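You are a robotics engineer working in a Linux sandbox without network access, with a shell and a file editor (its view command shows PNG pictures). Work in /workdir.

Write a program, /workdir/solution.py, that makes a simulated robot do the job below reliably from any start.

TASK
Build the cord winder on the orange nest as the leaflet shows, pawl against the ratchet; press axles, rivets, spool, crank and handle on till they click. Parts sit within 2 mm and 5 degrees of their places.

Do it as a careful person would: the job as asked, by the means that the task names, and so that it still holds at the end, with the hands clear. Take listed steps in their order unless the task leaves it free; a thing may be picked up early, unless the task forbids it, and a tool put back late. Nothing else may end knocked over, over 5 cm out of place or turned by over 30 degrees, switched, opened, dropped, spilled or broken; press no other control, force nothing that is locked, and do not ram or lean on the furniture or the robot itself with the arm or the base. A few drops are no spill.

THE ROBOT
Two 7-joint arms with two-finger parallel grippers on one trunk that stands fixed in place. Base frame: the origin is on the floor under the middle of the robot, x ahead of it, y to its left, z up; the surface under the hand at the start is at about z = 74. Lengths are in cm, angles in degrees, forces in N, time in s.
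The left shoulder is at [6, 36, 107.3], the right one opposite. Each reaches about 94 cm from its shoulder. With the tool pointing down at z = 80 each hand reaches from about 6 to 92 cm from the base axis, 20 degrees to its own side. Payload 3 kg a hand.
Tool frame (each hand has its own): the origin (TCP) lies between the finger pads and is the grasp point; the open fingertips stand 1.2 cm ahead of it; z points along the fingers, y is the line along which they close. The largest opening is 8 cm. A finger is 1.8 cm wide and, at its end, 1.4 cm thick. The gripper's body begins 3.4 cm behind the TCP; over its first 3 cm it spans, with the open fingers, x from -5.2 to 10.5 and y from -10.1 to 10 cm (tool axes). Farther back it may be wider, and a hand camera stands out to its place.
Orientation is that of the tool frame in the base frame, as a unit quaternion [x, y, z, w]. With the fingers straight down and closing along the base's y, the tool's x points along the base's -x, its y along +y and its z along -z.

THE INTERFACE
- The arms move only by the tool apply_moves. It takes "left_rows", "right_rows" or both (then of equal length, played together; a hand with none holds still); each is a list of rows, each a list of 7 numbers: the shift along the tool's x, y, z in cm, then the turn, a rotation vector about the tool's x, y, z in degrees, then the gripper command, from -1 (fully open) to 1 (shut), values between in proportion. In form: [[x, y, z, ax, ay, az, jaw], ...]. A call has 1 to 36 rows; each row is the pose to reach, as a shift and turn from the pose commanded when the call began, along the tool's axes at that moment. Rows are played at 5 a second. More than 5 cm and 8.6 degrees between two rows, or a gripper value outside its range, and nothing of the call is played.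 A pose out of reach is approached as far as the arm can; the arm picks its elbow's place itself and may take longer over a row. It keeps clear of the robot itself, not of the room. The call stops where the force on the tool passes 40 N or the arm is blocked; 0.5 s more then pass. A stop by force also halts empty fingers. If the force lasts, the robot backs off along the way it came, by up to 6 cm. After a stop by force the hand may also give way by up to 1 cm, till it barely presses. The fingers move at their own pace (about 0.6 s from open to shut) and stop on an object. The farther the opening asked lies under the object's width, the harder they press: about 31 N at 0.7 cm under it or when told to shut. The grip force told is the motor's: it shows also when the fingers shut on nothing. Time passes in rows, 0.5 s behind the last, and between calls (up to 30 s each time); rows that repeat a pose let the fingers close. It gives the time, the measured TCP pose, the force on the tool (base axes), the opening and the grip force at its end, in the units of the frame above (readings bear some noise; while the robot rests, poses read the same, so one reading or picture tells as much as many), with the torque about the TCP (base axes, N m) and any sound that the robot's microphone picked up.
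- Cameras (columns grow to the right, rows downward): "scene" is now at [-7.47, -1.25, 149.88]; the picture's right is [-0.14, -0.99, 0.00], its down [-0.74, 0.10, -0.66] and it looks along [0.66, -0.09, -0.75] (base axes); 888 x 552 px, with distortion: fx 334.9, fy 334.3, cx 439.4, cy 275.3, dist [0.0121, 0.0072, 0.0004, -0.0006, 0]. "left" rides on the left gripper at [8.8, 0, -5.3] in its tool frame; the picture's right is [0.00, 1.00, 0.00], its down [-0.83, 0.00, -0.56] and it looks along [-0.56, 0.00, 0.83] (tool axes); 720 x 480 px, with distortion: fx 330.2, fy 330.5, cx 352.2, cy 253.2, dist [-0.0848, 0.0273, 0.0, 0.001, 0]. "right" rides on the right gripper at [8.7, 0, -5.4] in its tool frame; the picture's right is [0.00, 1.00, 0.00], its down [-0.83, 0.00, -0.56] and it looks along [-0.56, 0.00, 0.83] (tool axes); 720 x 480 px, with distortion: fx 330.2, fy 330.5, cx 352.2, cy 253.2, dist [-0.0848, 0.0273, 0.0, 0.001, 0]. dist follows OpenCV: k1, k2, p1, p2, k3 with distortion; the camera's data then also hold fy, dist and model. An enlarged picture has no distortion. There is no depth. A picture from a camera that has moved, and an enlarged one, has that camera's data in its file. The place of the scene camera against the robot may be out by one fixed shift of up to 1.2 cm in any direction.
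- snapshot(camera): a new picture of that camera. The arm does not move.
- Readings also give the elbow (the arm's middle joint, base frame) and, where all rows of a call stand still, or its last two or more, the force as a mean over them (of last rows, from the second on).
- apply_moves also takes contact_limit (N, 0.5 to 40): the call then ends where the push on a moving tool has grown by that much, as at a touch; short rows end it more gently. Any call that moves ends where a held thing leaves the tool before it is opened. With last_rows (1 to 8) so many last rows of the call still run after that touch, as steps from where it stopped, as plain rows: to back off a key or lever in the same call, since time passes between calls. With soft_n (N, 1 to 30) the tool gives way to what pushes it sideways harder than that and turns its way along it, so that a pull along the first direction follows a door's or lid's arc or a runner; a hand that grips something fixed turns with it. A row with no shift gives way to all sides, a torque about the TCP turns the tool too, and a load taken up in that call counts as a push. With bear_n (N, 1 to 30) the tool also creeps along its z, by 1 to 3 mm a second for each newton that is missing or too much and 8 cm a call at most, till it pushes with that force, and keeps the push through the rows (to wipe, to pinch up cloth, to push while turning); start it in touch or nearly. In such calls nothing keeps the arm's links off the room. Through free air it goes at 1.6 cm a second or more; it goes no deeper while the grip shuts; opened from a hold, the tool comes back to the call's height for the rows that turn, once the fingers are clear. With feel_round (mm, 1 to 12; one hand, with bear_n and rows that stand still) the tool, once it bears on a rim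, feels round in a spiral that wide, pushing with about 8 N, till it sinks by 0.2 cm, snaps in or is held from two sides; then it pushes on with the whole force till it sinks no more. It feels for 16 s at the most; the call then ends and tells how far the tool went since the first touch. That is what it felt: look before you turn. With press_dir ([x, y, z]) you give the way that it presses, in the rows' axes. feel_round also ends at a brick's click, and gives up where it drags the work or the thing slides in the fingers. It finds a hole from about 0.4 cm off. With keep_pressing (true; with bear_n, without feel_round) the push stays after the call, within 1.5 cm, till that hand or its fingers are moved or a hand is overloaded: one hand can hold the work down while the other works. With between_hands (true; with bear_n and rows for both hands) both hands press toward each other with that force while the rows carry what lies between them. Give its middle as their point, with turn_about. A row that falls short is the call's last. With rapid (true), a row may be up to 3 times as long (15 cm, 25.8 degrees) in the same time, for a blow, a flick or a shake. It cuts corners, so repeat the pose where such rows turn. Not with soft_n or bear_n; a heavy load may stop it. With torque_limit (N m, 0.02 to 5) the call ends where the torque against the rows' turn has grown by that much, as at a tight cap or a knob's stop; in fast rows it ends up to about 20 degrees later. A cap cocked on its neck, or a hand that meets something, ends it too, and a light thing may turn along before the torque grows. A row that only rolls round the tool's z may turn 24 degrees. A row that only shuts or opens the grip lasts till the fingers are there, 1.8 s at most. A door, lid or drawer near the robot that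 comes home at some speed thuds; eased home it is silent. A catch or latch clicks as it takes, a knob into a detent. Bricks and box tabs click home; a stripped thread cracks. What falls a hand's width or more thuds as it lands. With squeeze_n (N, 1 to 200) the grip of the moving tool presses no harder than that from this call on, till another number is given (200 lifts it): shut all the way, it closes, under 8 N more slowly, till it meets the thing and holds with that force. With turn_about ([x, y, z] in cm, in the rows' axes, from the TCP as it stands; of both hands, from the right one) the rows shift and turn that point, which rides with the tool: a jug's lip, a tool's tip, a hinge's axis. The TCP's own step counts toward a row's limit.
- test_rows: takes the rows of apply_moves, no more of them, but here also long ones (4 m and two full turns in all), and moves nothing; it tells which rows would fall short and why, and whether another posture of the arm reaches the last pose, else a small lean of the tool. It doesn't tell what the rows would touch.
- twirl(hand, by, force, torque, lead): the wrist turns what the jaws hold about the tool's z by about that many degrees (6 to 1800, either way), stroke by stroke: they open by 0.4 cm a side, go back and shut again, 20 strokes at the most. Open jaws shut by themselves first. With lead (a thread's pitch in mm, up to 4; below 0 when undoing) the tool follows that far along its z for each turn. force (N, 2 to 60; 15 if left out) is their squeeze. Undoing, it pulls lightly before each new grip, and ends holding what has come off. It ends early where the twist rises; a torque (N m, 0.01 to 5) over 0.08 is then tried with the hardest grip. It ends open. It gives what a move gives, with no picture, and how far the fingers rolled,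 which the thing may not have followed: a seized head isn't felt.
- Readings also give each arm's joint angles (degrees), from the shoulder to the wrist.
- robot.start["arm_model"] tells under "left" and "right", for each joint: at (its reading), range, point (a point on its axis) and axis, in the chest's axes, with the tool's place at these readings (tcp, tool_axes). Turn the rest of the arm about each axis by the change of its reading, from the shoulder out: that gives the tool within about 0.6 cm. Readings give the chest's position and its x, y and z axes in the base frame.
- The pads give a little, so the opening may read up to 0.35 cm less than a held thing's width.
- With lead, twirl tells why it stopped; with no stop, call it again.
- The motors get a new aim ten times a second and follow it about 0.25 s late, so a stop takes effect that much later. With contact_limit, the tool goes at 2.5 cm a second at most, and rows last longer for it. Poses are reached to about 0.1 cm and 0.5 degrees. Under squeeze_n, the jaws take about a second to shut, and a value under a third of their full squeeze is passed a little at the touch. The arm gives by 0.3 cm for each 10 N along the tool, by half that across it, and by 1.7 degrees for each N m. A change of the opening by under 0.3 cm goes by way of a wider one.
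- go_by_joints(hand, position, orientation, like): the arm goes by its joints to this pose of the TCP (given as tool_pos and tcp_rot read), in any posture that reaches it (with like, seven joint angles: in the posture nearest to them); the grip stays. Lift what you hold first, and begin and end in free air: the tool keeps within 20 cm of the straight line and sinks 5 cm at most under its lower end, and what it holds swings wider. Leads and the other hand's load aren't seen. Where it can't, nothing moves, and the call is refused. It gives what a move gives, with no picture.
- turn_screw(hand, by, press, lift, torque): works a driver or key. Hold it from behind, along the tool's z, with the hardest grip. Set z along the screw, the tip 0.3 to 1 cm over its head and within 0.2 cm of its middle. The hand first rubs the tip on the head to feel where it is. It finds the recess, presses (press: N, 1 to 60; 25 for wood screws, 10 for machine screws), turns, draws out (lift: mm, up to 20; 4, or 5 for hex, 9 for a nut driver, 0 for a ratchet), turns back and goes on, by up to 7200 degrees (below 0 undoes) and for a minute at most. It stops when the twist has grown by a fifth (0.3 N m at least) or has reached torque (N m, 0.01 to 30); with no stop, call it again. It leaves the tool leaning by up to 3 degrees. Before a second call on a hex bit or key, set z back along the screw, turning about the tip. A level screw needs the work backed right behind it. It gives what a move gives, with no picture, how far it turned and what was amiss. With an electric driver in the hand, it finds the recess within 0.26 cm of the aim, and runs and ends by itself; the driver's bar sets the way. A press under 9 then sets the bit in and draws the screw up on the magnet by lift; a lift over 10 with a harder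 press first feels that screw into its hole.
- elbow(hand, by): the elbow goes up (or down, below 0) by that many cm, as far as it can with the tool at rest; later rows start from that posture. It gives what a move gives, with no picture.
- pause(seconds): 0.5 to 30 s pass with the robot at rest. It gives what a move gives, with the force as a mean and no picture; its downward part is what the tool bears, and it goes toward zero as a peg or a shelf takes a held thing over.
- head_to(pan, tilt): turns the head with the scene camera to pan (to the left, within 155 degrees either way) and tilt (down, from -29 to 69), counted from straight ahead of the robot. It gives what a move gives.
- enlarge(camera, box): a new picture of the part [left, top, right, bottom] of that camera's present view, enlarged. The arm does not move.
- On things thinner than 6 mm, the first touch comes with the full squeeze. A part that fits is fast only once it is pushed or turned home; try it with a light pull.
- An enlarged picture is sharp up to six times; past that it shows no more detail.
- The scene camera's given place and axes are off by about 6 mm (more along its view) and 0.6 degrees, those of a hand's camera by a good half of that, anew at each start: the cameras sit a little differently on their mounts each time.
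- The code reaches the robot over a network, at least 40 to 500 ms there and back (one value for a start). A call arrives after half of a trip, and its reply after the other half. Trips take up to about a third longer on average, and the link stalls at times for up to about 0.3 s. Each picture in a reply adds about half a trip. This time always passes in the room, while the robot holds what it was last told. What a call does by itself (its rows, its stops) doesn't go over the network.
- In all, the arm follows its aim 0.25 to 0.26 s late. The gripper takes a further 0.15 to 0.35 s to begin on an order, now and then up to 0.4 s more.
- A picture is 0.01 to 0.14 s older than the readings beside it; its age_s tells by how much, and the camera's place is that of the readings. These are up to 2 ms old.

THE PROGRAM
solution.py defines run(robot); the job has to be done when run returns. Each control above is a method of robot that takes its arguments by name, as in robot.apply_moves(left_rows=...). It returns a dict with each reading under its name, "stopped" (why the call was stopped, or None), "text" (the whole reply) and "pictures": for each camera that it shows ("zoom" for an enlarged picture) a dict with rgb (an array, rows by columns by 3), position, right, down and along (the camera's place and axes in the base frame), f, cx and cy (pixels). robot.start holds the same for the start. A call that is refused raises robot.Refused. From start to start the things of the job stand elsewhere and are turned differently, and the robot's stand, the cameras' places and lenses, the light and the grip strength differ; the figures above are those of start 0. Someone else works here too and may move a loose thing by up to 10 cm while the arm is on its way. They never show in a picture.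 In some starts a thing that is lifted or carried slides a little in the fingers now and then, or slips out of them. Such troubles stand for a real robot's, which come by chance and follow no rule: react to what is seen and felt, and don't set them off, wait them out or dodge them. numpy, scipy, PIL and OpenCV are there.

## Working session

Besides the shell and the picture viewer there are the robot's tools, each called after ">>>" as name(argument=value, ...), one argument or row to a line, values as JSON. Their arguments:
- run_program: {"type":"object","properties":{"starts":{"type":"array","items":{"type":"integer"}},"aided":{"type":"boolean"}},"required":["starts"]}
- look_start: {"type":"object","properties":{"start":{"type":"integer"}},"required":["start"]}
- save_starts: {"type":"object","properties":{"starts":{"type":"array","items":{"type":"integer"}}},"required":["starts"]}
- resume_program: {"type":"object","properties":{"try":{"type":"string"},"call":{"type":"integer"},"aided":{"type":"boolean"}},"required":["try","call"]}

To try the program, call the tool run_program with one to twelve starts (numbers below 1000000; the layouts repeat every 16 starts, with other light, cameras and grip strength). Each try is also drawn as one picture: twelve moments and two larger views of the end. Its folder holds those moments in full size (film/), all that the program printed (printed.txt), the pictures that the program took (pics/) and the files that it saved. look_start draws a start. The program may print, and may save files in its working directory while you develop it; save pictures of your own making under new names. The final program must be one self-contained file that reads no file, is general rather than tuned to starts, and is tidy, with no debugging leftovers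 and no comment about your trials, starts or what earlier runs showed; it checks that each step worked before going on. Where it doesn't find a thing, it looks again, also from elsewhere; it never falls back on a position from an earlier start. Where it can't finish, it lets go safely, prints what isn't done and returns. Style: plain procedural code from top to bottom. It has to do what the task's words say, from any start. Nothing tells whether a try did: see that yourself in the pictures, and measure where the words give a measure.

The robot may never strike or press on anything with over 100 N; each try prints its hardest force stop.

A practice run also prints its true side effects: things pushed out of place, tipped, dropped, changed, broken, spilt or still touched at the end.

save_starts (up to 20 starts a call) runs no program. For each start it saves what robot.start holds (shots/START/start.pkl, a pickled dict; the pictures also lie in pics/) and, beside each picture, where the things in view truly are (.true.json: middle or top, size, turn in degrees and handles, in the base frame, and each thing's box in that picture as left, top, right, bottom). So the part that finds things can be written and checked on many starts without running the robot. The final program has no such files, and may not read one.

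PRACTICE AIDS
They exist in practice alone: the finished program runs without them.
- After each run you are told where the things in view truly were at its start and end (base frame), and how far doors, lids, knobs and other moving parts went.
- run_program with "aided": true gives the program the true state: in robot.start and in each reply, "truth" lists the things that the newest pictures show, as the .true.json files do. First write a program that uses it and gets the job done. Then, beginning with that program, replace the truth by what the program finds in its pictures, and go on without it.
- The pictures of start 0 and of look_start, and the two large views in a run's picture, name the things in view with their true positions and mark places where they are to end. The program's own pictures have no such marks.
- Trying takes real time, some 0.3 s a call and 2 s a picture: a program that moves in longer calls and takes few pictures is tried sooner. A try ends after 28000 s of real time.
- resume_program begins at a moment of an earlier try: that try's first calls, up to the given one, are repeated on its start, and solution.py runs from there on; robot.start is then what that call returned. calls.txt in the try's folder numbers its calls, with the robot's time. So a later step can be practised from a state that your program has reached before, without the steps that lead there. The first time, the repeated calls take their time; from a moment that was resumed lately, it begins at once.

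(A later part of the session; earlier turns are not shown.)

```bash
cd /workdir && cat src/20_calib.py src/30_see.py src/33_room.py
```

```text
# ---------------------------------------------------------------- the nest and the cameras' mounts

def orange(rgb):
    hue, saturation, value = cv2.split(cv2.cvtColor(rgb, cv2.COLOR_RGB2HSV))
    return (hue >= 4) & (hue <= 16) & (saturation > 90) & (value > 70)


def nest_in(view):
    """The rough frame of the nest in a picture, x along it to the right, or None."""
    frame = shift(62, 0, W["table"] + PLATE)
    rgb, seen, points = top_view(view, frame, (32, 45), 0.2)
    mask = cv2.morphologyEx((orange(rgb) & seen).astype(np.uint8), cv2.MORPH_OPEN, np.ones((5, 5)))
    mask = cv2.morphologyEx(mask, cv2.MORPH_CLOSE, np.ones((7, 7)))
    best = None
    for contour in cv2.findContours(mask, cv2.RETR_EXTERNAL, cv2.CHAIN_APPROX_SIMPLE)[0]:
        middle, size, angle = cv2.minAreaRect(contour)
        if size[0] < size[1]:
            size, angle = size[::-1], angle + 90
        misfit = abs(size[0] * 0.2 - 20) + abs(size[1] * 0.2 - 9.8) + 5 * (1 - cv2.contourArea(contour) * 0.04 / 196)
        if misfit < 5 and (best is None or misfit < best[0]):
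            best = misfit, frame @ shift(points[0, 0] + [middle[0] * 0.2, middle[1] * 0.2, 0]) \
                @ spin(wrap(angle + 90, 180) - 90)


def find_nest():
    for hand in SIDE:
        park(hand)
    nest = nest_in(shoot("scene"))
    for hand, y in (("right", -10), ("left", 10), ("right", -30), ("left", 30)):
        if nest is None:
            nest = nest_in(look(hand, tool_frame([52, y, W["table"] + 32])))
            park(hand)
    if nest is None:
        raise Trouble("the orange nest is not to be seen")
    return nest


def screw_in(view, point, reach):
    """The pixel of the middle of the nest's screw near a point, or None."""
    cell = 0.025
    rgb, seen, points = top_view(view, shift(point), (reach + 0.5, reach + 0.5), cell)
    radius = np.hypot(*np.meshgrid(np.arange(-20, 21) * cell, np.arange(-20, 21) * cell))
    washer = np.clip((0.3 - radius) / 0.04 + 0.5, 0, 1) - 0.8 * np.clip((0.11 - radius) / 0.04 + 0.5, 0, 1)
    match = cv2.matchTemplate(rgb[..., 2].astype(np.float32), washer.astype(np.float32), cv2.TM_CCOEFF_NORMED)
    _, score, _, (x, y) = cv2.minMaxLoc(match[1:-1, 1:-1])
    near = match[y:y + 3, x:x + 3]
    if score < 0.75 or near.max() > score or not seen[y:y + 42, x:x + 42].all():
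        return None
    fine = [(a - c) / (2 * (a - 2 * b + c)) * cell for a, b, c in (near[1], near[:, 1])]
    return project(view, point + points[y + 21, x + 21] + [*fine, 0])


def calibrate(nest):
    """Looks at the nest's screws from many sides, and so finds the nest and the cameras' true mounts."""
    views, guesses = [], [nest]
    for hand in SIDE:
        own = []
        for yaw, pitch, aside, over in ((0, 20, 0, 6), (-50, 8, 0, 6), (0, -12, 0, 6), (0, 0, 10, 18), (0, 0, -10, 0),
                                        (50, 0, 0, 6), (100, 12, 0, 6), (160, 25, 0, 6), (180, 0, 10, 20)):
            for lean in (pitch, pitch + 8, pitch - 8, pitch + 16, pitch - 16):
                T = viewpoint(nest[:3, 3] + [0, aside * SIDE[hand], 0], 29, -yaw * SIDE[hand], lean, over)
                if reachable(hand, T, 2):
                    own.append(look(hand, T, nest[:3, 3], 12))
                    guesses += [guess for guess in [nest_in(own[-1])] if guess is not None]
                    nest = shift(np.median([guess[:3, 3] for guess in guesses], 0)) \
                        @ spin(np.median([heading(guess) for guess in guesses]))
                    break
        park(hand)
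        terms = np.vstack([np.c_[np.eye(3), view["given"][:3, :3]] for view in own] + [np.eye(3, 6) * 0.05])
        gaps = np.r_[np.ravel([view["tcp"] - view["given"][:3, 3] for view in own]), np.zeros(3)]
        found = np.linalg.lstsq(terms, gaps, rcond=None)[0]
        lens = LENS.copy()
        lens[:3, 3] = -LENS[:3, :3] @ found[3:]
        W["camera"][hand].update(shift=found[:3], lens=lens)
        views += own
    return fit_mounts(nest, views)


def fit_mounts(nest, views):
    def take(values):
        for hand, own in zip(SIDE, values[:12].reshape(2, 6)):
            W["camera"][hand]["error"] = shift(own[:3]) @ turn(own[3:])
        return shift(values[12:15]) @ nest @ spin(values[15])

    def misses(values):
        screws = apply(take(values), SCREWS)
        gaps = [(project(correct(view), screws[k]) - pixel) * 30 / view["f"] for view, k, pixel in sightings]
        return np.r_[np.ravel(gaps) / 0.012, values[:12] / 0.5, values[14] / 0.5]

    values = np.zeros(16)
    for reach, slack in ((2.0, 20), (0.4, 2)):
        screws = apply(take(values), SCREWS)
        sightings = [(view, k, screw_in(correct(view), screws[k], reach)) for view in views for k in range(4)]
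        sightings = [sighting for sighting in sightings if sighting[2] is not None]
        if any(sum(view["camera"] == hand for view, _, _ in sightings) < 8 for hand in SIDE):
            raise Trouble("the nest's screws are not to be seen")
        for scale in (slack, 2):
            values = least_squares(misses, values, loss="soft_l1", f_scale=scale).x
        log("calib", len(sightings), "rms mm", np.round(np.sqrt(np.mean(misses(values)[:-13] ** 2)) * 0.12, 3), np.round(values, 3))  #DBG
    return take(values)


# ---------------------------------------------------------------- telling parts from the bench

UNKNOWN, TABLE, TRAY, TRAY_SIDE, ORANGE, BUILT = range(6)


def ramp(value, middle, width):
    return np.clip((value - middle) / width, -1, 1)


def paint(image, view, pieces, frame, value, grow=0):
    """Fills the outlines of convex pieces in an image."""
    into_camera = inverse(view["T"]) @ frame
    for piece in pieces:
        local = apply(into_camera, piece)
        if local[:, 2].max() > 0.5:
            pixels = local[:, :2] / np.maximum(local[:, 2:], 0.5) * view["f"] + view["centre"]
            hull = cv2.convexHull(np.round(np.clip(pixels, -3e4, 3e4) * 16).astype(np.int32))
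            cv2.fillConvexPoly(image, hull, value, shift=4)
            if grow:
                cv2.polylines(image, [hull], True, value, 2 * grow + 1, shift=4)
    return image


def patch(view, point, radius, size):
    """A picture turned toward a point and cut down to its surroundings."""
    T = view["T"].copy()
    T[:3, :3] = swing(T[:3, 2], point - T[:3, 3])[:3, :3] @ T[:3, :3]
    cell = 2 * radius / size
    out = dict(view, T=T, f=np.linalg.norm(point - T[:3, 3]) / cell, centre=np.full(2, (size - 1) / 2), cell=cell)
    pixels = project(view, T[:3, 3] + rays(out, np.stack(np.meshgrid(np.arange(size), np.arange(size)), -1)))
    out["grain"] = max(1.0, out["f"] / view["f"])
    rgb = view["rgb"] if out["f"] > 0.6 * view["f"] else cv2.GaussianBlur(view["rgb"], (0, 0), 0.4 * view["f"] / out["f"])
    out["rgb"], out["seen"] = sample(rgb, pixels), in_picture(view, pixels)
    if "change" in view:
        out["change"] = sample(view["change"], pixels)
    return out


def backdrop(view, colour=None, but=None):
    """What each pixel would show without the parts sought, which pixels are hidden, and which show parts of a colour."""
    nest, shape = W["nest"], view["rgb"].shape[:2]
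    grow = int(round(view.get("grain", 1) + 0.03 / view.get("cell", 0.1)))
    labels = np.zeros(shape, np.uint8)
    front = -27
    paint(labels, view, [block((x, x + 10.6), (y, y + (34 - front) / 6), [-PLATE])
                         for x in np.arange(-53, 50, 10.5) for y in np.linspace(front, 34, 7)[:-1]], nest, TABLE)
    paint(labels, view, W.get("leaflet", []) + [block((-70, -44), (22, 40), (-PLATE, 0))], nest, UNKNOWN, grow)
    plates = [(NEST, ORANGE, ORANGE)] + [(tray, TRAY_SIDE, TRAY) for tray in TRAYS]
    for plate, side, top in sorted(plates, key=lambda p: -np.linalg.norm(apply(nest, p[0].mean(0)) - view["T"][:3, 3])):
        paint(labels, view, [plate], nest, TRAY_SIDE if top == TRAY else UNKNOWN, grow)
        inset = plate - np.sign(plate - plate.mean(0)) * np.array([1, 1, 0]) * (0.12 + grow * view.get("cell", 0.1))
        paint(labels, view, [inset[inset[:, 2] == 0] if top == TRAY else inset], nest, top)
    paint(labels, view, PINS + MARKS, nest, UNKNOWN, grow)
    hidden = np.uint8(~view["seen"]) if "seen" in view else np.zeros(shape, np.uint8)
    paint(hidden, view, OTHER_KIT + W.get("leaflet", []), nest, 1, grow)
    for (frame, opening), body in zip(view["hands"], ([], BODY)):
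        paint(hidden, view, fingers(FINGER[0], opening), frame, 1, grow - 1)
        paint(hidden, view, [side for piece in FINGER[1:] for side in fingers(piece, opening)] + body, frame, 1, grow + 2)
    alike = np.zeros(shape, np.uint8)
    for part in sorted(W["parts"], key=lambda part: "seat" in part):
        if part is not but and part["pose"] is not None:
            pieces = TOOTHED.get(part["kind"], SHAPE[part["kind"]])
            paint(labels, view, pieces, part["pose"], BUILT if "seat" in part else UNKNOWN, grow + 1)
            if COLOUR[part["kind"]] == colour:
                paint(alike, view, pieces, part["pose"], 1, grow + 1)
    return labels, hidden > 0, alike > 0


def local_mean(values, weights, view, radius):
    """The weighted mean of the values within about that many cm of each pixel."""
    step = max(1, int(radius / view.get("cell", 0.1) / 4))
    small = [cv2.resize(np.float32(a), None, fx=1 / step, fy=1 / step, interpolation=cv2.INTER_AREA)
             for a in (values * weights, weights)]
    top, bottom = (cv2.GaussianBlur(a, (0, 0), 4) + 0.01 * a.mean() for a in small)
    return cv2.resize(top / (bottom + 1e-9), values.shape[::-1])


def likeness(view, colour, but=None):
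    """Adds to a picture how much each pixel speaks for a part of a colour (1) or against it (-1)."""
    labels, hidden, alike = backdrop(view, colour, but)
    red, green, blue = cv2.split(cv2.GaussianBlur(view["rgb"], (0, 0), 0.6) * np.float32(W["camera"][view["camera"]]["white"]))
    bright = np.maximum(np.maximum(red, green), blue)
    norm = bright + 10
    teal, warm, lemon = ((green + blue) / 2 - red) / norm, (red - green) / norm, (green - blue) / norm
    maps = {"blue": np.minimum(ramp(0.45 * np.minimum(warm, 0) - lemon, 0.13, 0.05), ramp(bright, 35, 15)),
            "green": np.minimum(ramp(lemon, 0.12, 0.06), ramp(-warm, 0.14, 0.06)),
            "yellow": np.minimum(ramp(lemon - 0.45 * np.maximum(warm, 0), 0.16, 0.08), ramp(warm, -0.1, 0.05)),
            "red": np.minimum(ramp(warm, 0.27, 0.1), ramp(0.2 * warm - lemon, 0.0, 0.04))}
    coloured = np.max(list(maps.values()), 0)
    bare = (labels == TABLE) & ~hidden & (coloured < 0) & (teal > 0.06)
    usual = local_mean(teal, bare, view, 2.5)
    usual = local_mean(teal, bare & (teal > 0.8 * usual), view, 2.0) + 1e-3
    grey = (labels == TRAY) & ~hidden & (coloured < 0)
    shade = local_mean(bright, grey, view, 2.5)
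    shade = bright / (local_mean(bright, grey & (abs(bright - shade) < 0.25 * shade), view, 2.0) + 1)
    dark = ramp(-bright / (local_mean(bright, bare, view, 2.0) + 1), -0.4, 0.12)
    plain = np.select([labels == TABLE, labels == TRAY, labels == ORANGE],
                      [np.maximum(ramp(-teal / usual, -0.55, 0.25), dark), np.maximum(ramp(-shade, -0.67, 0.2), ramp(shade, 1.3, 0.1)),
                       ramp(-warm, -0.16, 0.08)], np.minimum(ramp(-np.maximum(teal, warm), -0.2, 0.1), 0))
    ray = rays(view, np.stack(np.meshgrid(*map(np.arange, labels.shape[::-1])), -1))
    slant = np.hypot(ray[..., 0], ray[..., 1]) / abs(ray[..., 2])
    maps["plain"] = np.where((coloured > 0) | ((labels == TRAY) & (slant < 0.25) & (plain < 0)), 0, plain)
    maps["steel"] = np.where(bare, np.maximum(maps["plain"], 0.6 * ramp(-teal / usual, -0.8, 0.12)), maps["plain"])
    maps["spool"] = np.maximum(maps["red"], np.where(labels == TRAY, np.maximum(ramp(shade, 1.15, 0.2), -0.2), maps["plain"]))
    maps["yellow"] = np.where(labels == ORANGE, np.maximum(maps["yellow"], ramp(lemon, 0.26, 0.08) * 0.5), maps["yellow"])
    wide = local_mean(teal, bare & (teal > 0.95 * local_mean(teal, bare, view, 6)), view, 5) + 1e-3
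    maps["clear"] = np.where((labels == TABLE) & (coloured < 0) & (slant > 0.4), ramp(-teal / wide, -0.76, 0.15), 0)
    like, change = maps[colour], view.get("change", 0) * (labels == BUILT)
    if colour in ("blue", "green", "yellow", "red"):
        like = np.where(alike, np.minimum(like, change), like)
    elif "change" in view:
        like = np.where(labels == BUILT, change, like)
    view.update(like=np.float32(like * ~hidden), free=np.float32(~hidden), open=~hidden & (labels != TRAY) & (labels != ORANGE))


def mark_change(view, before):
    """Adds to a picture how much each pixel differs from an earlier picture taken at the same place."""
    height, width = view["rgb"].shape[:2]
    pixels = np.stack(np.meshgrid(np.arange(width), np.arange(height)), -1)
    earlier = sample(before["rgb"], project(before, on_plane(view, pixels, W["nest"][2, 3] + 2)))
    now, then = (np.log(cv2.GaussianBlur(np.float32(rgb), (0, 0), 0.8) + 20) for rgb in (view["rgb"], earlier))
    then += np.median((now - then)[::4, ::4], (0, 1))
    near = np.ones((5, 5), np.uint8)
    gaps = now - np.clip(now, cv2.erode(then, near), cv2.dilate(then, near))
    view["change"] = np.float32(ramp(abs(gaps).max(-1), 0.22, 0.12))


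def set_white(views):
    """Takes the trays as grey for each hand's camera."""
    for hand in SIDE:
        greys = np.vstack([view["rgb"][(backdrop(view)[0] == TRAY) & (view["rgb"].max(-1) < 250)][::20]
                           for view in views if view["camera"] == hand])
        grey = np.median(greys / (greys.mean(1, keepdims=True) + 1), 0)
        W["camera"][hand]["white"] = grey.mean() / grey


def find_leaflet(views):
    """The leaflet as a sloping board, in the frame of the nest."""
    frame, votes, counts = W["nest"] @ shift(0, 25, -PLATE), 0, 0
    for view in views:
        rgb, seen, points = top_view(view, frame, (36, 8), 0.2)
        red, green, blue = cv2.split(rgb * np.float32(W["camera"][view["camera"]]["white"]))
        seen &= project(view, apply(frame, points))[..., 1] < 330
        votes, counts = votes + seen * ((green + blue) / 2 - red < 0.1 * (blue + 10)), counts + seen
    evidence = np.where(counts > 0, np.where(votes > 0.9 * counts, 1.0, -1.0), 0)
    x, y = points[0, :, 0], points[:, 0, 1]
    best = (-1e9,)
    for slope in np.arange(-0.2, 0.201, 0.01):
        for foot in np.arange(-5, 4, 0.1):
            behind = y[:, None] - foot - slope * x
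            columns = (evidence * ((behind > 0) & (behind < 2))).sum(0) - (evidence * ((behind < 0) & (behind > -1))).sum(0)
            sums = np.convolve(columns, np.ones(210), "valid")
            best = max(best, (sums.max(), slope, foot, x[sums.argmax()] + 21))
    _, slope, foot, middle = best
    board = shift(middle, 25 + foot + slope * middle, -PLATE) @ spin(np.degrees(np.arctan(slope)))
    W["board"] = W["nest"] @ board @ turn([-LEAFLET_LEAN, 0, 0])
    W["leaflet"] = [apply(board @ turn([-LEAFLET_LEAN, 0, 0]), block((x, x + 11), (-0.2, 1), (0, 9))) for x in (-22, -11, 0, 11)] \
        + [apply(board, block((x, x + 11), (-0.6, 12), [0])) for x in (-22, -11, 0, 11)]


# ---------------------------------------------------------------- room to move in

def cells(points):
    """Where points lie in the maps of the bench, which have cells of 1 mm."""
    index = np.clip(((points[..., :2] - [19.95, -75.05]) * 10).astype(np.int32), 0, [999, 1499])
    return index[..., 0], index[..., 1]


def map_ground():
    """The heights of the table and of all that is fixed; the bench ends on the right."""
    nest, ground = W["nest"], np.full((1000, 1500), W["table"], np.float32)
    for piece in [NEST, *TRAYS, *OTHER_KIT, *PINS]:
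        corners = apply(nest, piece)
        cv2.fillConvexPoly(ground, cv2.convexHull(np.stack(cells(corners)[::-1], -1)), corners[:, 2].max())
    x, y = 20 + np.arange(1000)[:, None] / 10, np.arange(1500) / 10 - 75
    normal, foot = W["board"][:3, 1], W["board"][:3, 3]
    slope = foot[2] - ((x - foot[0] + 0.5) * normal[0] + (y - foot[1]) * normal[1]) / normal[2]
    W["ground"] = np.float32(np.where(y < nest[1, 3] - 57, 200, np.maximum(ground, np.minimum(slope, W["table"] + 32))))


def relief(but=None, margins=(0.1, 0.2, 0.4, 0.8, 1.5), but_kind=None):
    """The heights of everything on the bench, widened by each of the margins."""
    heights = W["ground"].copy()
    for part in W["parts"]:
        if part is not but and part["kind"] != but_kind and part["pose"] is not None and "hand" not in part:
            points = apply(part["pose"], SKIN[part["kind"]])
            np.maximum.at(heights, cells(points), points[:, 2])
    return {margin: cv2.dilate(heights, cv2.getStructuringElement(cv2.MORPH_ELLIPSE, (int(20 * margin) + 1,) * 2))
            for margin in margins}


def headroom(points, heights):
    return (points[..., 2] - heights[cells(points)]).min(-1)


def bulk(hand):
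    """Points on a gripper and on what it holds, in the frame of the tool."""
    part = held(hand)
    load = [apply(inverse(part["grip"]), SKIN[part["kind"]][::7])] if part else []
    return np.vstack([gripper_skin(width_of(hand))] + load)


def gap_between(points, others):
    return min(cKDTree(others).query(points, distance_upper_bound=6)[0].min(), 6)


def way_is_free(hand, A, B, room):
    """Whether the way by the joints from A to B passes over everything and clear of the other hand."""
    start, end = posture(hand, A, 3), posture(hand, B, 3)
    if start is None or end is None:
        return False
    stations = [start] + route(hand, start, end)
    way = np.vstack([np.linspace(a, b, 3 + int(np.abs(b - a).max() / 6)) for a, b in zip(stations, stations[1:])])
    own, other = bulk(hand)[::2], apply(tool(OTHER[hand]), bulk(OTHER[hand])[::2])
    points = np.vstack([apply(arm_frames(hand, joints)[0], own) for joints in way])
    return headroom(points, room[1.5]) > (2 if held(hand) else 1.2) and gap_between(points, other) > 1.5


def go(hand, T, room=None):
    """Takes a tool to a pose in free air, over whatever is in the way."""
    room, here = room or relief(), W["aim"][hand]
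    for rise in (0, 2, 4, 6, 9, 12, 16, 22, 30):
        height = min(here[2, 3], T[2, 3]) + rise
        A, B = (shift(0, 0, max(height - end[2, 3], 0)) @ end for end in (here, T))
        if way_is_free(hand, A, B, room):
            if A[2, 3] > here[2, 3] + 0.05:
                move(hand, A)
            travel(hand, B)
            if B[2, 3] > T[2, 3] + 0.05:
                travel(hand, T)
            return
    raise Trouble("the hand finds no free way")


def hover(hand, T, room):
    """Takes a tool to the lowest pose over a given one at which it is still clear of everything."""
    T = T.copy()
    while headroom(apply(T, bulk(hand)), room[1.5]) < 2.3 and T[2, 3] < W["table"] + 40:
        T[2, 3] += 0.3
    park(OTHER[hand], go)
    go(hand, T, room)
    return T


def set_jaws(hand, opening, **options):
    """Opens or shuts a gripper where it is."""
    if opening != W["opening"][hand]:
        play(hand, [W["aim"][hand]] * 2, [opening] * 2, **options)
```

```bash
cd /workdir && cat src/35_fit.py src/37_inspect.py
```

```text
# ---------------------------------------------------------------- fitting shapes to pictures

FLAT = np.eye(6)[[0, 1, 5]]
LEVEL = np.eye(6)[[0, 1, 2, 5]]
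FINE = (0.15, 0.1, 0.07, 0.05)
SIGHT_STEPS = 0.15 * np.arange(1, 13)[:, None] ** 1.4


def concealed(view, points):
    """Which points lie behind known things, as a camera sees them."""
    sight = view["T"][:3, 3] - points
    lines = points[:, None] + (sight / np.linalg.norm(sight, axis=1)[:, None])[:, None] * SIGHT_STEPS
    return (view["heights"][cells(lines)] > np.maximum(lines[..., 2], W["table"]) + 0.1).any(1)


def outline(view, pieces, pose, count):
    """Points on the visible outline of a shape, with their pixels and outward normals, and the shape's mask."""
    into_camera = inverse(view["T"]) @ pose
    mask, starts, ends = np.zeros(view["rgb"].shape[:2], np.uint8), [], []
    for piece in pieces:
        local = apply(into_camera, piece)
        pixels = local[:, :2] / local[:, 2:] * view["f"] + view["centre"]
        order = cv2.convexHull(np.float32(pixels), returnPoints=False)[:, 0]
        cv2.fillConvexPoly(mask, np.int32(np.round(pixels[order] * 16)), 1, shift=4)
        starts.append(local[order])
        ends.append(local[np.r_[order[1:], order[0]]])
    starts, ends = np.vstack(starts), np.vstack(ends)
    runs = ends[:, :2] / ends[:, 2:] - starts[:, :2] / starts[:, 2:]
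    lengths = np.linalg.norm(runs, axis=1) + 1e-12
    along = np.interp((np.arange(count) + 0.5) / count * lengths.sum(), np.r_[0, np.cumsum(lengths)], np.arange(len(runs) + 1))
    edge = along.astype(int)
    local = starts[edge] + (ends - starts)[edge] * (along - edge)[:, None]
    normals = runs[edge, ::-1] * [1, -1] / lengths[edge, None]
    pixels = local[:, :2] / local[:, 2:] * view["f"] + view["centre"]
    points = apply(view["T"], local)
    keep_these = (sample(mask, pixels + 2 * normals) == 0) & in_picture(view, pixels, 2) & ~concealed(view, points)
    return points[keep_these], pixels[keep_these], normals[keep_these], mask


def edge_offsets(view, pixels, normals, reach, sharp):
    """How far out from each outline point the picture shows the part's edge, in pixels, and how clearly."""
    span, width = int(np.ceil(reach / view["cell"])), max(2, int(round(min(reach, 0.22) / view["cell"])))
    lines = pixels[:, None] + normals[:, None] * (np.arange(-span - width, span + width) + 0.5)[:, None]
    sums = np.pad(np.cumsum(sample(view["like"], lines, cv2.BORDER_CONSTANT), 1), ((0, 0), (1, 0))) / width
    inner, outer = sums[:, width:-width] - sums[:, :-2 * width], sums[:, 2 * width:] - sums[:, width:-width]
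    response = np.sqrt(np.clip(inner + 0.05, 0, 1) * np.clip(0.05 - outer, 0, 1)) - 0.05
    if sharp:
        colours = sample(view["smooth"], lines)
        steps = np.linalg.norm(np.diff(colours, axis=1), axis=2)[:, width - 1:2 * span + width] * view["grain"]
        free = sample(view["free"], lines[:, width - 1:2 * span + width], cv2.BORDER_CONSTANT) > 0.99
        response = (0.6 * np.maximum(response, 0) + 0.4 + 0.1 * (inner - outer)) * steps / (steps + 0.4) * free
    offsets = np.arange(-span, span + 1)
    response = np.maximum(response, 0) * np.exp(-0.5 * (offsets / span) ** 2)
    best = np.clip(response.argmax(1), 1, 2 * span - 1)
    before, peak, after = (response[np.arange(len(best)), best + k] for k in (-1, 0, 1))
    return offsets[best] + np.clip((before - after) / (2 * (before - 2 * peak + after) - 1e-9), -1, 1), peak


def fit(kind, pose, views, reaches, freedom=np.eye(6), sharp=False, pieces=None):
    """Moves a pose till the shape's outline lies on the part's edges; freedom spans the shifts and turns allowed."""
    pieces = pieces or SHAPE[kind]
    for reach in reaches:
        pivot, slopes, gaps, weights = apply(pose, MIDDLE[kind]), [], [], []
        for view in views:
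            points, pixels, normals, _ = outline(view, pieces, pose, 100 + 25 * int(SIZE[kind]) + 12 * len(pieces))
            if len(points):
                offsets, clear = edge_offsets(view, pixels, normals, reach, sharp)
                depth = (points - view["T"][:3, 3]) @ view["T"][:3, 2]
                outward = np.c_[normals, -(normals * (pixels - view["centre"])).sum(1) / view["f"]] @ view["T"][:3, :3].T
                slopes.append(np.c_[outward, np.cross(points - pivot, outward) / SIZE[kind]] @ freedom.T)
                gaps.append(offsets * depth / view["f"])
                weights.append(clear)
        if not slopes:
            break
        slopes, gaps, weights = np.vstack(slopes), np.concatenate(gaps), np.concatenate(weights)
        step = np.zeros(len(freedom))
        for _ in range(3):
            trust = weights / (1 + ((gaps - slopes @ step) / (0.3 * reach)) ** 2)
            step = np.linalg.solve((slopes.T * trust) @ slopes + 0.3 * np.eye(len(step)), (slopes.T * trust) @ gaps)
        step = step @ freedom
        pose = shift(pivot + step[:3]) @ turn(np.degrees(step[3:] / SIZE[kind])) @ shift(-pivot) @ pose
    return pose


def agreement(kind, pose, views, pieces=None):
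    """How well a shape at a pose covers what looks like the part, and nothing else (0 to 1)."""
    body = apply(pose, SKIN[kind][::1 + len(SKIN[kind]) // 300])
    hits = misses = 1e-9
    for view in views:
        mask = paint(np.zeros(view["like"].shape, np.uint8), view, pieces or SHAPE[kind], pose, 1)
        near = cv2.dilate(mask, np.ones((2 * int(0.7 / view["cell"]) + 1,) * 2, np.uint8)) > mask
        inside = view["like"][mask > 0]
        against = np.maximum(-inside, 0).sum() - len(inside) * concealed(view, body).mean()
        hits += np.maximum(inside, 0).sum() * view["cell"] ** 2
        misses += (max(against, 0) + np.maximum(view["like"][near], 0).sum() + 0.05 * len(inside)) * view["cell"] ** 2
    return hits / (hits + misses)


def crispness(kind, pose, views):
    """How much of a shape's outline lies on sharp edges in the pictures (0 to 1)."""
    total, count = 0, 1e-9
    for view in views:
        _, pixels, normals, _ = outline(view, SHAPE[kind], pose, 200)
        if len(pixels):
            lines = pixels[:, None] + normals[:, None] * np.arange(-4.5, 5)[:, None] * max(1, 0.02 / view["cell"])
            steps = np.linalg.norm(np.diff(sample(view["smooth"], lines), axis=1), axis=2)
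            steps = np.maximum(steps[:, 3:6].max(1) - 0.7 * np.minimum(steps[:, 0], steps[:, -1]), 0)
            free = sample(view["free"], lines, cv2.BORDER_CONSTANT).min(1) > 0.99
            rarity = free / ((normals @ normals.T) ** 8).sum(1)
            total, count = total + rarity @ (steps ** 2 / (steps ** 2 + 0.15 ** 2)), count + rarity.sum()
    return total / count


def merit(kind, pose, views):
    return (agreement(kind, pose, views) + crispness(kind, pose, views)) / 2 - 0.3 * max(implausibility(kind, pose) - 0.1, 0)


def patches(kind, point, views, cell, slack=1.2, but=None):
    """The surroundings of a point in some pictures, prepared for the fit of a part."""
    radius = SIZE[kind] + slack + 0.6
    out = [patch(view, point, radius, int(2 * radius / cell)) for view in views]
    heights = relief(but, [0.1], "cover")[0.1]
    for view in out:
        likeness(view, COLOUR[kind], but)
        view["heights"] = heights
        view["smooth"] = cv2.GaussianBlur(np.sqrt(np.float32(view["rgb"])), (0, 0), 0.8 * view["grain"])
    return out


def attitudes(kind):
    """The ways in which a part may lie, as turns."""
    spins = [0] if kind in ROUND else range(0, 360, 30)
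    out = [spin(angle) for angle in spins]
    if kind in ("case", "cover"):
        return [spin(angle) for angle in range(0, 360, 10)]
    if kind != "spacer":
        out += [spin(angle) @ turn([180, 0, 0]) for angle in spins]
    if kind in ROUND:
        tilts = {"axle": (65, 95), "blue": (30, 65, 120), "yellow": (30, 70, 110), "green": (30, 65)}.get(kind, (35, 90))
        return out + [spin(angle) @ turn([tilt, 0, 0]) for tilt in tilts for angle in range(0, 360, 30 if tilt > 40 else 60)]
    arm = spin(-24 if kind == "pawl" else 180)
    return out + [spin(angle) @ turn(tip) @ arm for tip in ([0, 90, 0], [0, -90, 0], [-24, 0, 0]) for angle in spins]


def level_under(point):
    """The height of the table or the plate under a point."""
    x, y, _ = apply(inverse(W["nest"]), point)
    on_plate = any(p[0, 0] < x < p[-1, 0] and p[0, 1] < y < p[-1, 1] for p in (NEST, *TRAYS, OTHER_KIT[0]))
    return W["table"] + PLATE * on_plate


def implausibility(kind, pose):
    """How far a pose sinks into the bench or floats over it, in cm."""
    points = apply(inverse(W["nest"]) @ pose, SKIN[kind])
    gaps = points[:, 2] + PLATE
    for piece in (NEST, *TRAYS, OTHER_KIT[0], *PINS):
        inset = np.array([0.1, 0.1, 0]) * (len(piece) > 8)
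        outside = np.maximum(piece.min(0) + inset - points, points - piece.max(0) + inset)
        gaps = np.minimum(gaps, outside.max(1))
    return max(-gaps.min(), min(gaps.min(), 0.5))


def settled(kind, pose):
    """The nearest pose in which a part rests on a level surface, on a face that lies under its middle."""
    middle, corners = apply(pose, MIDDLE[kind]), np.vstack(SHAPE[kind])
    faces = ConvexHull(apply(pose, corners) - middle).equations
    face = faces[np.argmin(faces[:, 3] / np.minimum(faces[:, 2], -1e-6))]
    pose = shift(middle) @ swing(face[:3], -UP) @ shift(-middle) @ pose
    return shift(0, 0, level_under(middle) - apply(pose, corners)[:, 2].min()) @ pose


def search(kind, point, views, tries=3, guess=None):
    """The likely poses of a part whose middle is near a point: one that stands upright, and some others."""
    def best(poses, count):
        return sorted(poses, key=lambda pose: -merit(kind, pose, views))[:count]

    poses = [shift(point) @ attitude @ shift(-MIDDLE[kind]) for attitude in attitudes(kind)]
    poses.sort(key=lambda pose: -agreement(kind, pose, views))
    standing = [settled(kind, pose) for pose in poses if tilt_of(pose) < 1][:2 * tries]
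    standing = best([fit(kind, fit(kind, pose, views, (0.8, 0.5), FLAT), views, (0.3, 0.2), FLAT, True) for pose in standing], 1)
    if kind in ("case", "cover"):
        return standing
    poses = best([fit(kind, pose, views, (0.7, 0.4), LEVEL) for pose in poses[:3 * tries]], tries) + [guess] * (guess is not None)
    return standing + [fit(kind, fit(kind, pose, views, (0.5, 0.3)), views, (0.3, 0.2, 0.15), sharp=True) for pose in poses]


def likeliest(kind, poses, views):
    """The merit and the pose of the best of some poses, of which the first stands upright."""
    merits = [merit(kind, pose, views) + 0.05 * (k == 0) for k, pose in enumerate(poses)]
    log("merits", kind, [(round(tilt_of(pose)), round(float(m), 2)) for pose, m in zip(poses, merits)])  #DBG
    return max(merits), poses[np.argmax(merits)]


# ---------------------------------------------------------------- close looks

def sight_lines(point, radius, eye):
    """Points on the lines from round a point toward a camera."""
    across = unit(np.cross(eye - point, UP + 0.01)) * radius
    return np.array([point + across * side + unit(eye - point) * length
                     for side in (-1, 0, 1) for length in np.arange(radius + 0.3, 9, 0.3)])


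def plan_views(hand, point, size, room, floor=7):
    """Three tool poses from which a hand's camera sees a point well, from different sides."""
    offers = []
    for yaw in range(-165, 180, 15):
        for pitch, over, price in ((0, 6, 0), (14, -6, 0.025), (-12, 8, 0.125)):
            for distance in (16 + size, 19 + size, 23 + size):
                T = viewpoint(point, distance, yaw, pitch, over)
                points = apply(T, gripper_skin(8))
                if points[:, 2].min() > W["table"] + floor and headroom(points, room[1.5]) > 2:
                    eye = (T @ LENS)[:3, 3]
                    lines = sight_lines(point, 0.5 * min(size, 2), eye)
                    blocked = (room[0.1][cells(lines)] > lines[:, 2]).reshape(3, -1).any(1).mean()
                    if reach_left(hand, T) > 1.5:
                        offers.append((T, eye - point, 0.8 * blocked + price + distance / 40))
                    break
    chosen, sides = [], []
    while offers and len(chosen) < 3:
        worth = [min([angle_between(side, other) for other in sides] + [65]) / 65 - cost for _, side, cost in offers]
        T, side, _ = offers.pop(int(np.argmax(worth)))
        if posture(hand, T) is not None:
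            chosen.append(T)
            sides.append(side)
    chosen.sort(key=lambda T: posture(hand, T)[6])
    rolls = [abs(posture(hand, T)[6] - joints_of(hand)[6]) for T in chosen]
    return chosen[::-1] if chosen and rolls[-1] < rolls[0] else chosen


def nearer_hand(point):
    return min(SIDE, key=lambda hand: np.linalg.norm(point - W["shoulder"][hand]))


def take_views(hand, stations, point, radius):
    """Enlarged pictures of the surroundings of a point from some tool poses."""
    if len(stations) < 2:
        raise Trouble("a place cannot be seen from near")
    park(OTHER[hand], go)
    room, views = relief(), []
    for T in stations:
        go(hand, T, room)
        set_jaws(hand, 8.0)
        wait()
        views.append(shoot(hand, point, radius))
    return views


def close_views(part):
    point, size = middle_of(part), SIZE[part["kind"]]
    hand = nearer_hand(point)
    return take_views(hand, plan_views(hand, point, size, relief(part)), point, size + 1.8)


def nest_views():
    """Pictures of the nest, always from the same places, that show what has changed since the last finished step."""
    point = apply(W["nest"], [0, 0, 2.5])
    hand = nearer_hand(point)
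    if "stations" not in W:
        W["stations"] = plan_views(hand, point, 6, relief(), 12)
    views = take_views(hand, W["stations"], point, 10)
    for view, before in zip(views, W.get("before", [])):
        mark_change(view, before)
    return views


def rings_seen(views, pose, rings, upward=1):
    """How clearly the pictures show round holes, given as (middle, radius), in a face of a part."""
    angles = np.arange(24) * np.pi / 12
    circle, steps = np.c_[np.cos(angles), np.sin(angles), 0 * angles], [0]
    for view in views:
        for middle, radius in rings:
            if angle_between(pose[:3, 2] * upward, view["T"][:3, 3] - apply(pose, middle)) < 62:
                inner, outer = (sample(view["smooth"], project(view, apply(pose, middle + circle * (radius + side))))
                                for side in (-0.12, 0.12))
                steps.append(np.linalg.norm(np.median(inner / (outer + 1e-3), 0) - 1))
    return np.sum(steps) / max(len(steps) - 1, 1)


def right_way_round(kind, pose, views):
    """Tells by its holes which way round a part lies whose outline is much the same both ways."""
    if kind in ("case", "cover"):
        rings = [((*at, 0.95), 0.3) for at in BOSSES] if kind == "case" else [((*at, 2.7), r) for at, r in HOLES[:4]]
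        log("ends", kind, [round(rings_seen(views, pose @ spin(angle), rings), 3) for angle in (0, 180)])  #DBG
        return max((pose, pose @ spin(180)), key=lambda way: rings_seen(views, way, rings))
    if kind not in BORE and kind != "spacer":
        return pose
    over = pose @ shift(0, 0, HEIGHT[kind]) @ turn([180, 0, 0])
    if kind == "spacer":
        return min((pose, over), key=tilt_of)
    bores = [rings_seen(views, way, [((0, 0, 0), BORE[kind])], -1) for way in (pose, over)]
    log("bores", kind, np.round(bores, 3), round(tilt_of(pose)))  #DBG
    if max(bores) > 0.15:
        return (pose, over)[np.argmax(bores)]
    return pose if 60 < tilt_of(pose) < 120 and max(bores) == 0 else min((pose, over), key=tilt_of)


def squared(pose):
    """The pose of a round part, turned about its axis so that grips come level and in line with the plates."""
    x, y, _ = (W["nest"][:3, 0] if abs(pose[2, 2]) > 0.9995 else UP) @ pose[:3, :3]
    return pose @ spin(np.degrees(np.arctan2(y, x)))


def tooth_phase(kind, pose, views):
    """The pose of a gear, turned so that its teeth lie where the pictures show them."""
    shares = np.arange(6) / 6
    scores = [agreement(kind, pose @ spin(share * PITCH[kind]), views, TOOTHED[kind]) for share in shares]
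    return pose @ spin(np.angle(np.exp(2j * np.pi * shares) @ scores) / (2 * np.pi) * PITCH[kind])


def pinion_phase(pose, views):
    """The pose of the yellow gear, turned by whole ratchet teeth so that its pinion lies as the pictures show it."""
    angles, wave = np.arange(280) * 2 * np.pi / 280, 0
    ring = apply(pose, np.c_[1.03 * np.cos(angles), 1.03 * np.sin(angles), np.full(280, 1.28)])
    for view in views:
        hidden = paint(np.zeros(view["like"].shape, np.uint8), view, [rod(0.75, 1.3, 3.7)], pose, 1)
        shade = sample(view["smooth"], project(view, ring))[:, :2].sum(1)
        shade = shade - ndimage.uniform_filter1d(shade, 20, mode="wrap")
        wave += (np.clip(shade, -2, 2) * (sample(hidden, project(view, ring)) == 0)) @ np.exp(14j * (angles - np.pi / 2))
    return pose @ spin(max(np.arange(8) * PITCH["yellow"], key=lambda angle: np.real(wave * np.exp(-14j * np.radians(angle)))))


def fine_patches(part, point, views):
    return patches(part["kind"], point, views, 0.012 + 0.003 * SIZE[part["kind"]], 0.2, part)


def measure(part, views):
    """The pose of a part that lies near its last known place, and how well the worst picture agrees with it."""
    kind = part["kind"]
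    rough = patches(kind, middle_of(part), views, 0.03 + 0.004 * SIZE[kind], but=part)
    poses = search(kind, middle_of(part), rough, 4, part["pose"])
    fine = fine_patches(part, apply(likeliest(kind, poses, rough)[1], MIDDLE[kind]), views)
    poses = [fit(kind, pose, fine, FINE, np.eye(6) if k else LEVEL, True) for k, pose in enumerate(poses)]
    pose = likeliest(kind, poses, fine)[1]
    resting = fit(kind, settled(kind, pose), fine, FINE, FLAT, True)
    if abs(apply(resting, SKIN[kind]) - apply(pose, SKIN[kind]))[:, 2].max() < 0.25 and implausibility(kind, resting) < 0.1:
        pose = resting
    pose = right_way_round(kind, pose, fine)
    if kind in ROUND:
        pose = squared(pose)
    if kind in TOOTHED:
        pose = tooth_phase(kind, pose, fine)
    if kind == "yellow":
        pose = pinion_phase(pose, fine)
    part["fine"] = fine  #DBG
    return pose, min([merit(kind, pose, [view]) for view in fine if abs(view["like"]).mean() > 0.2], default=0)
```

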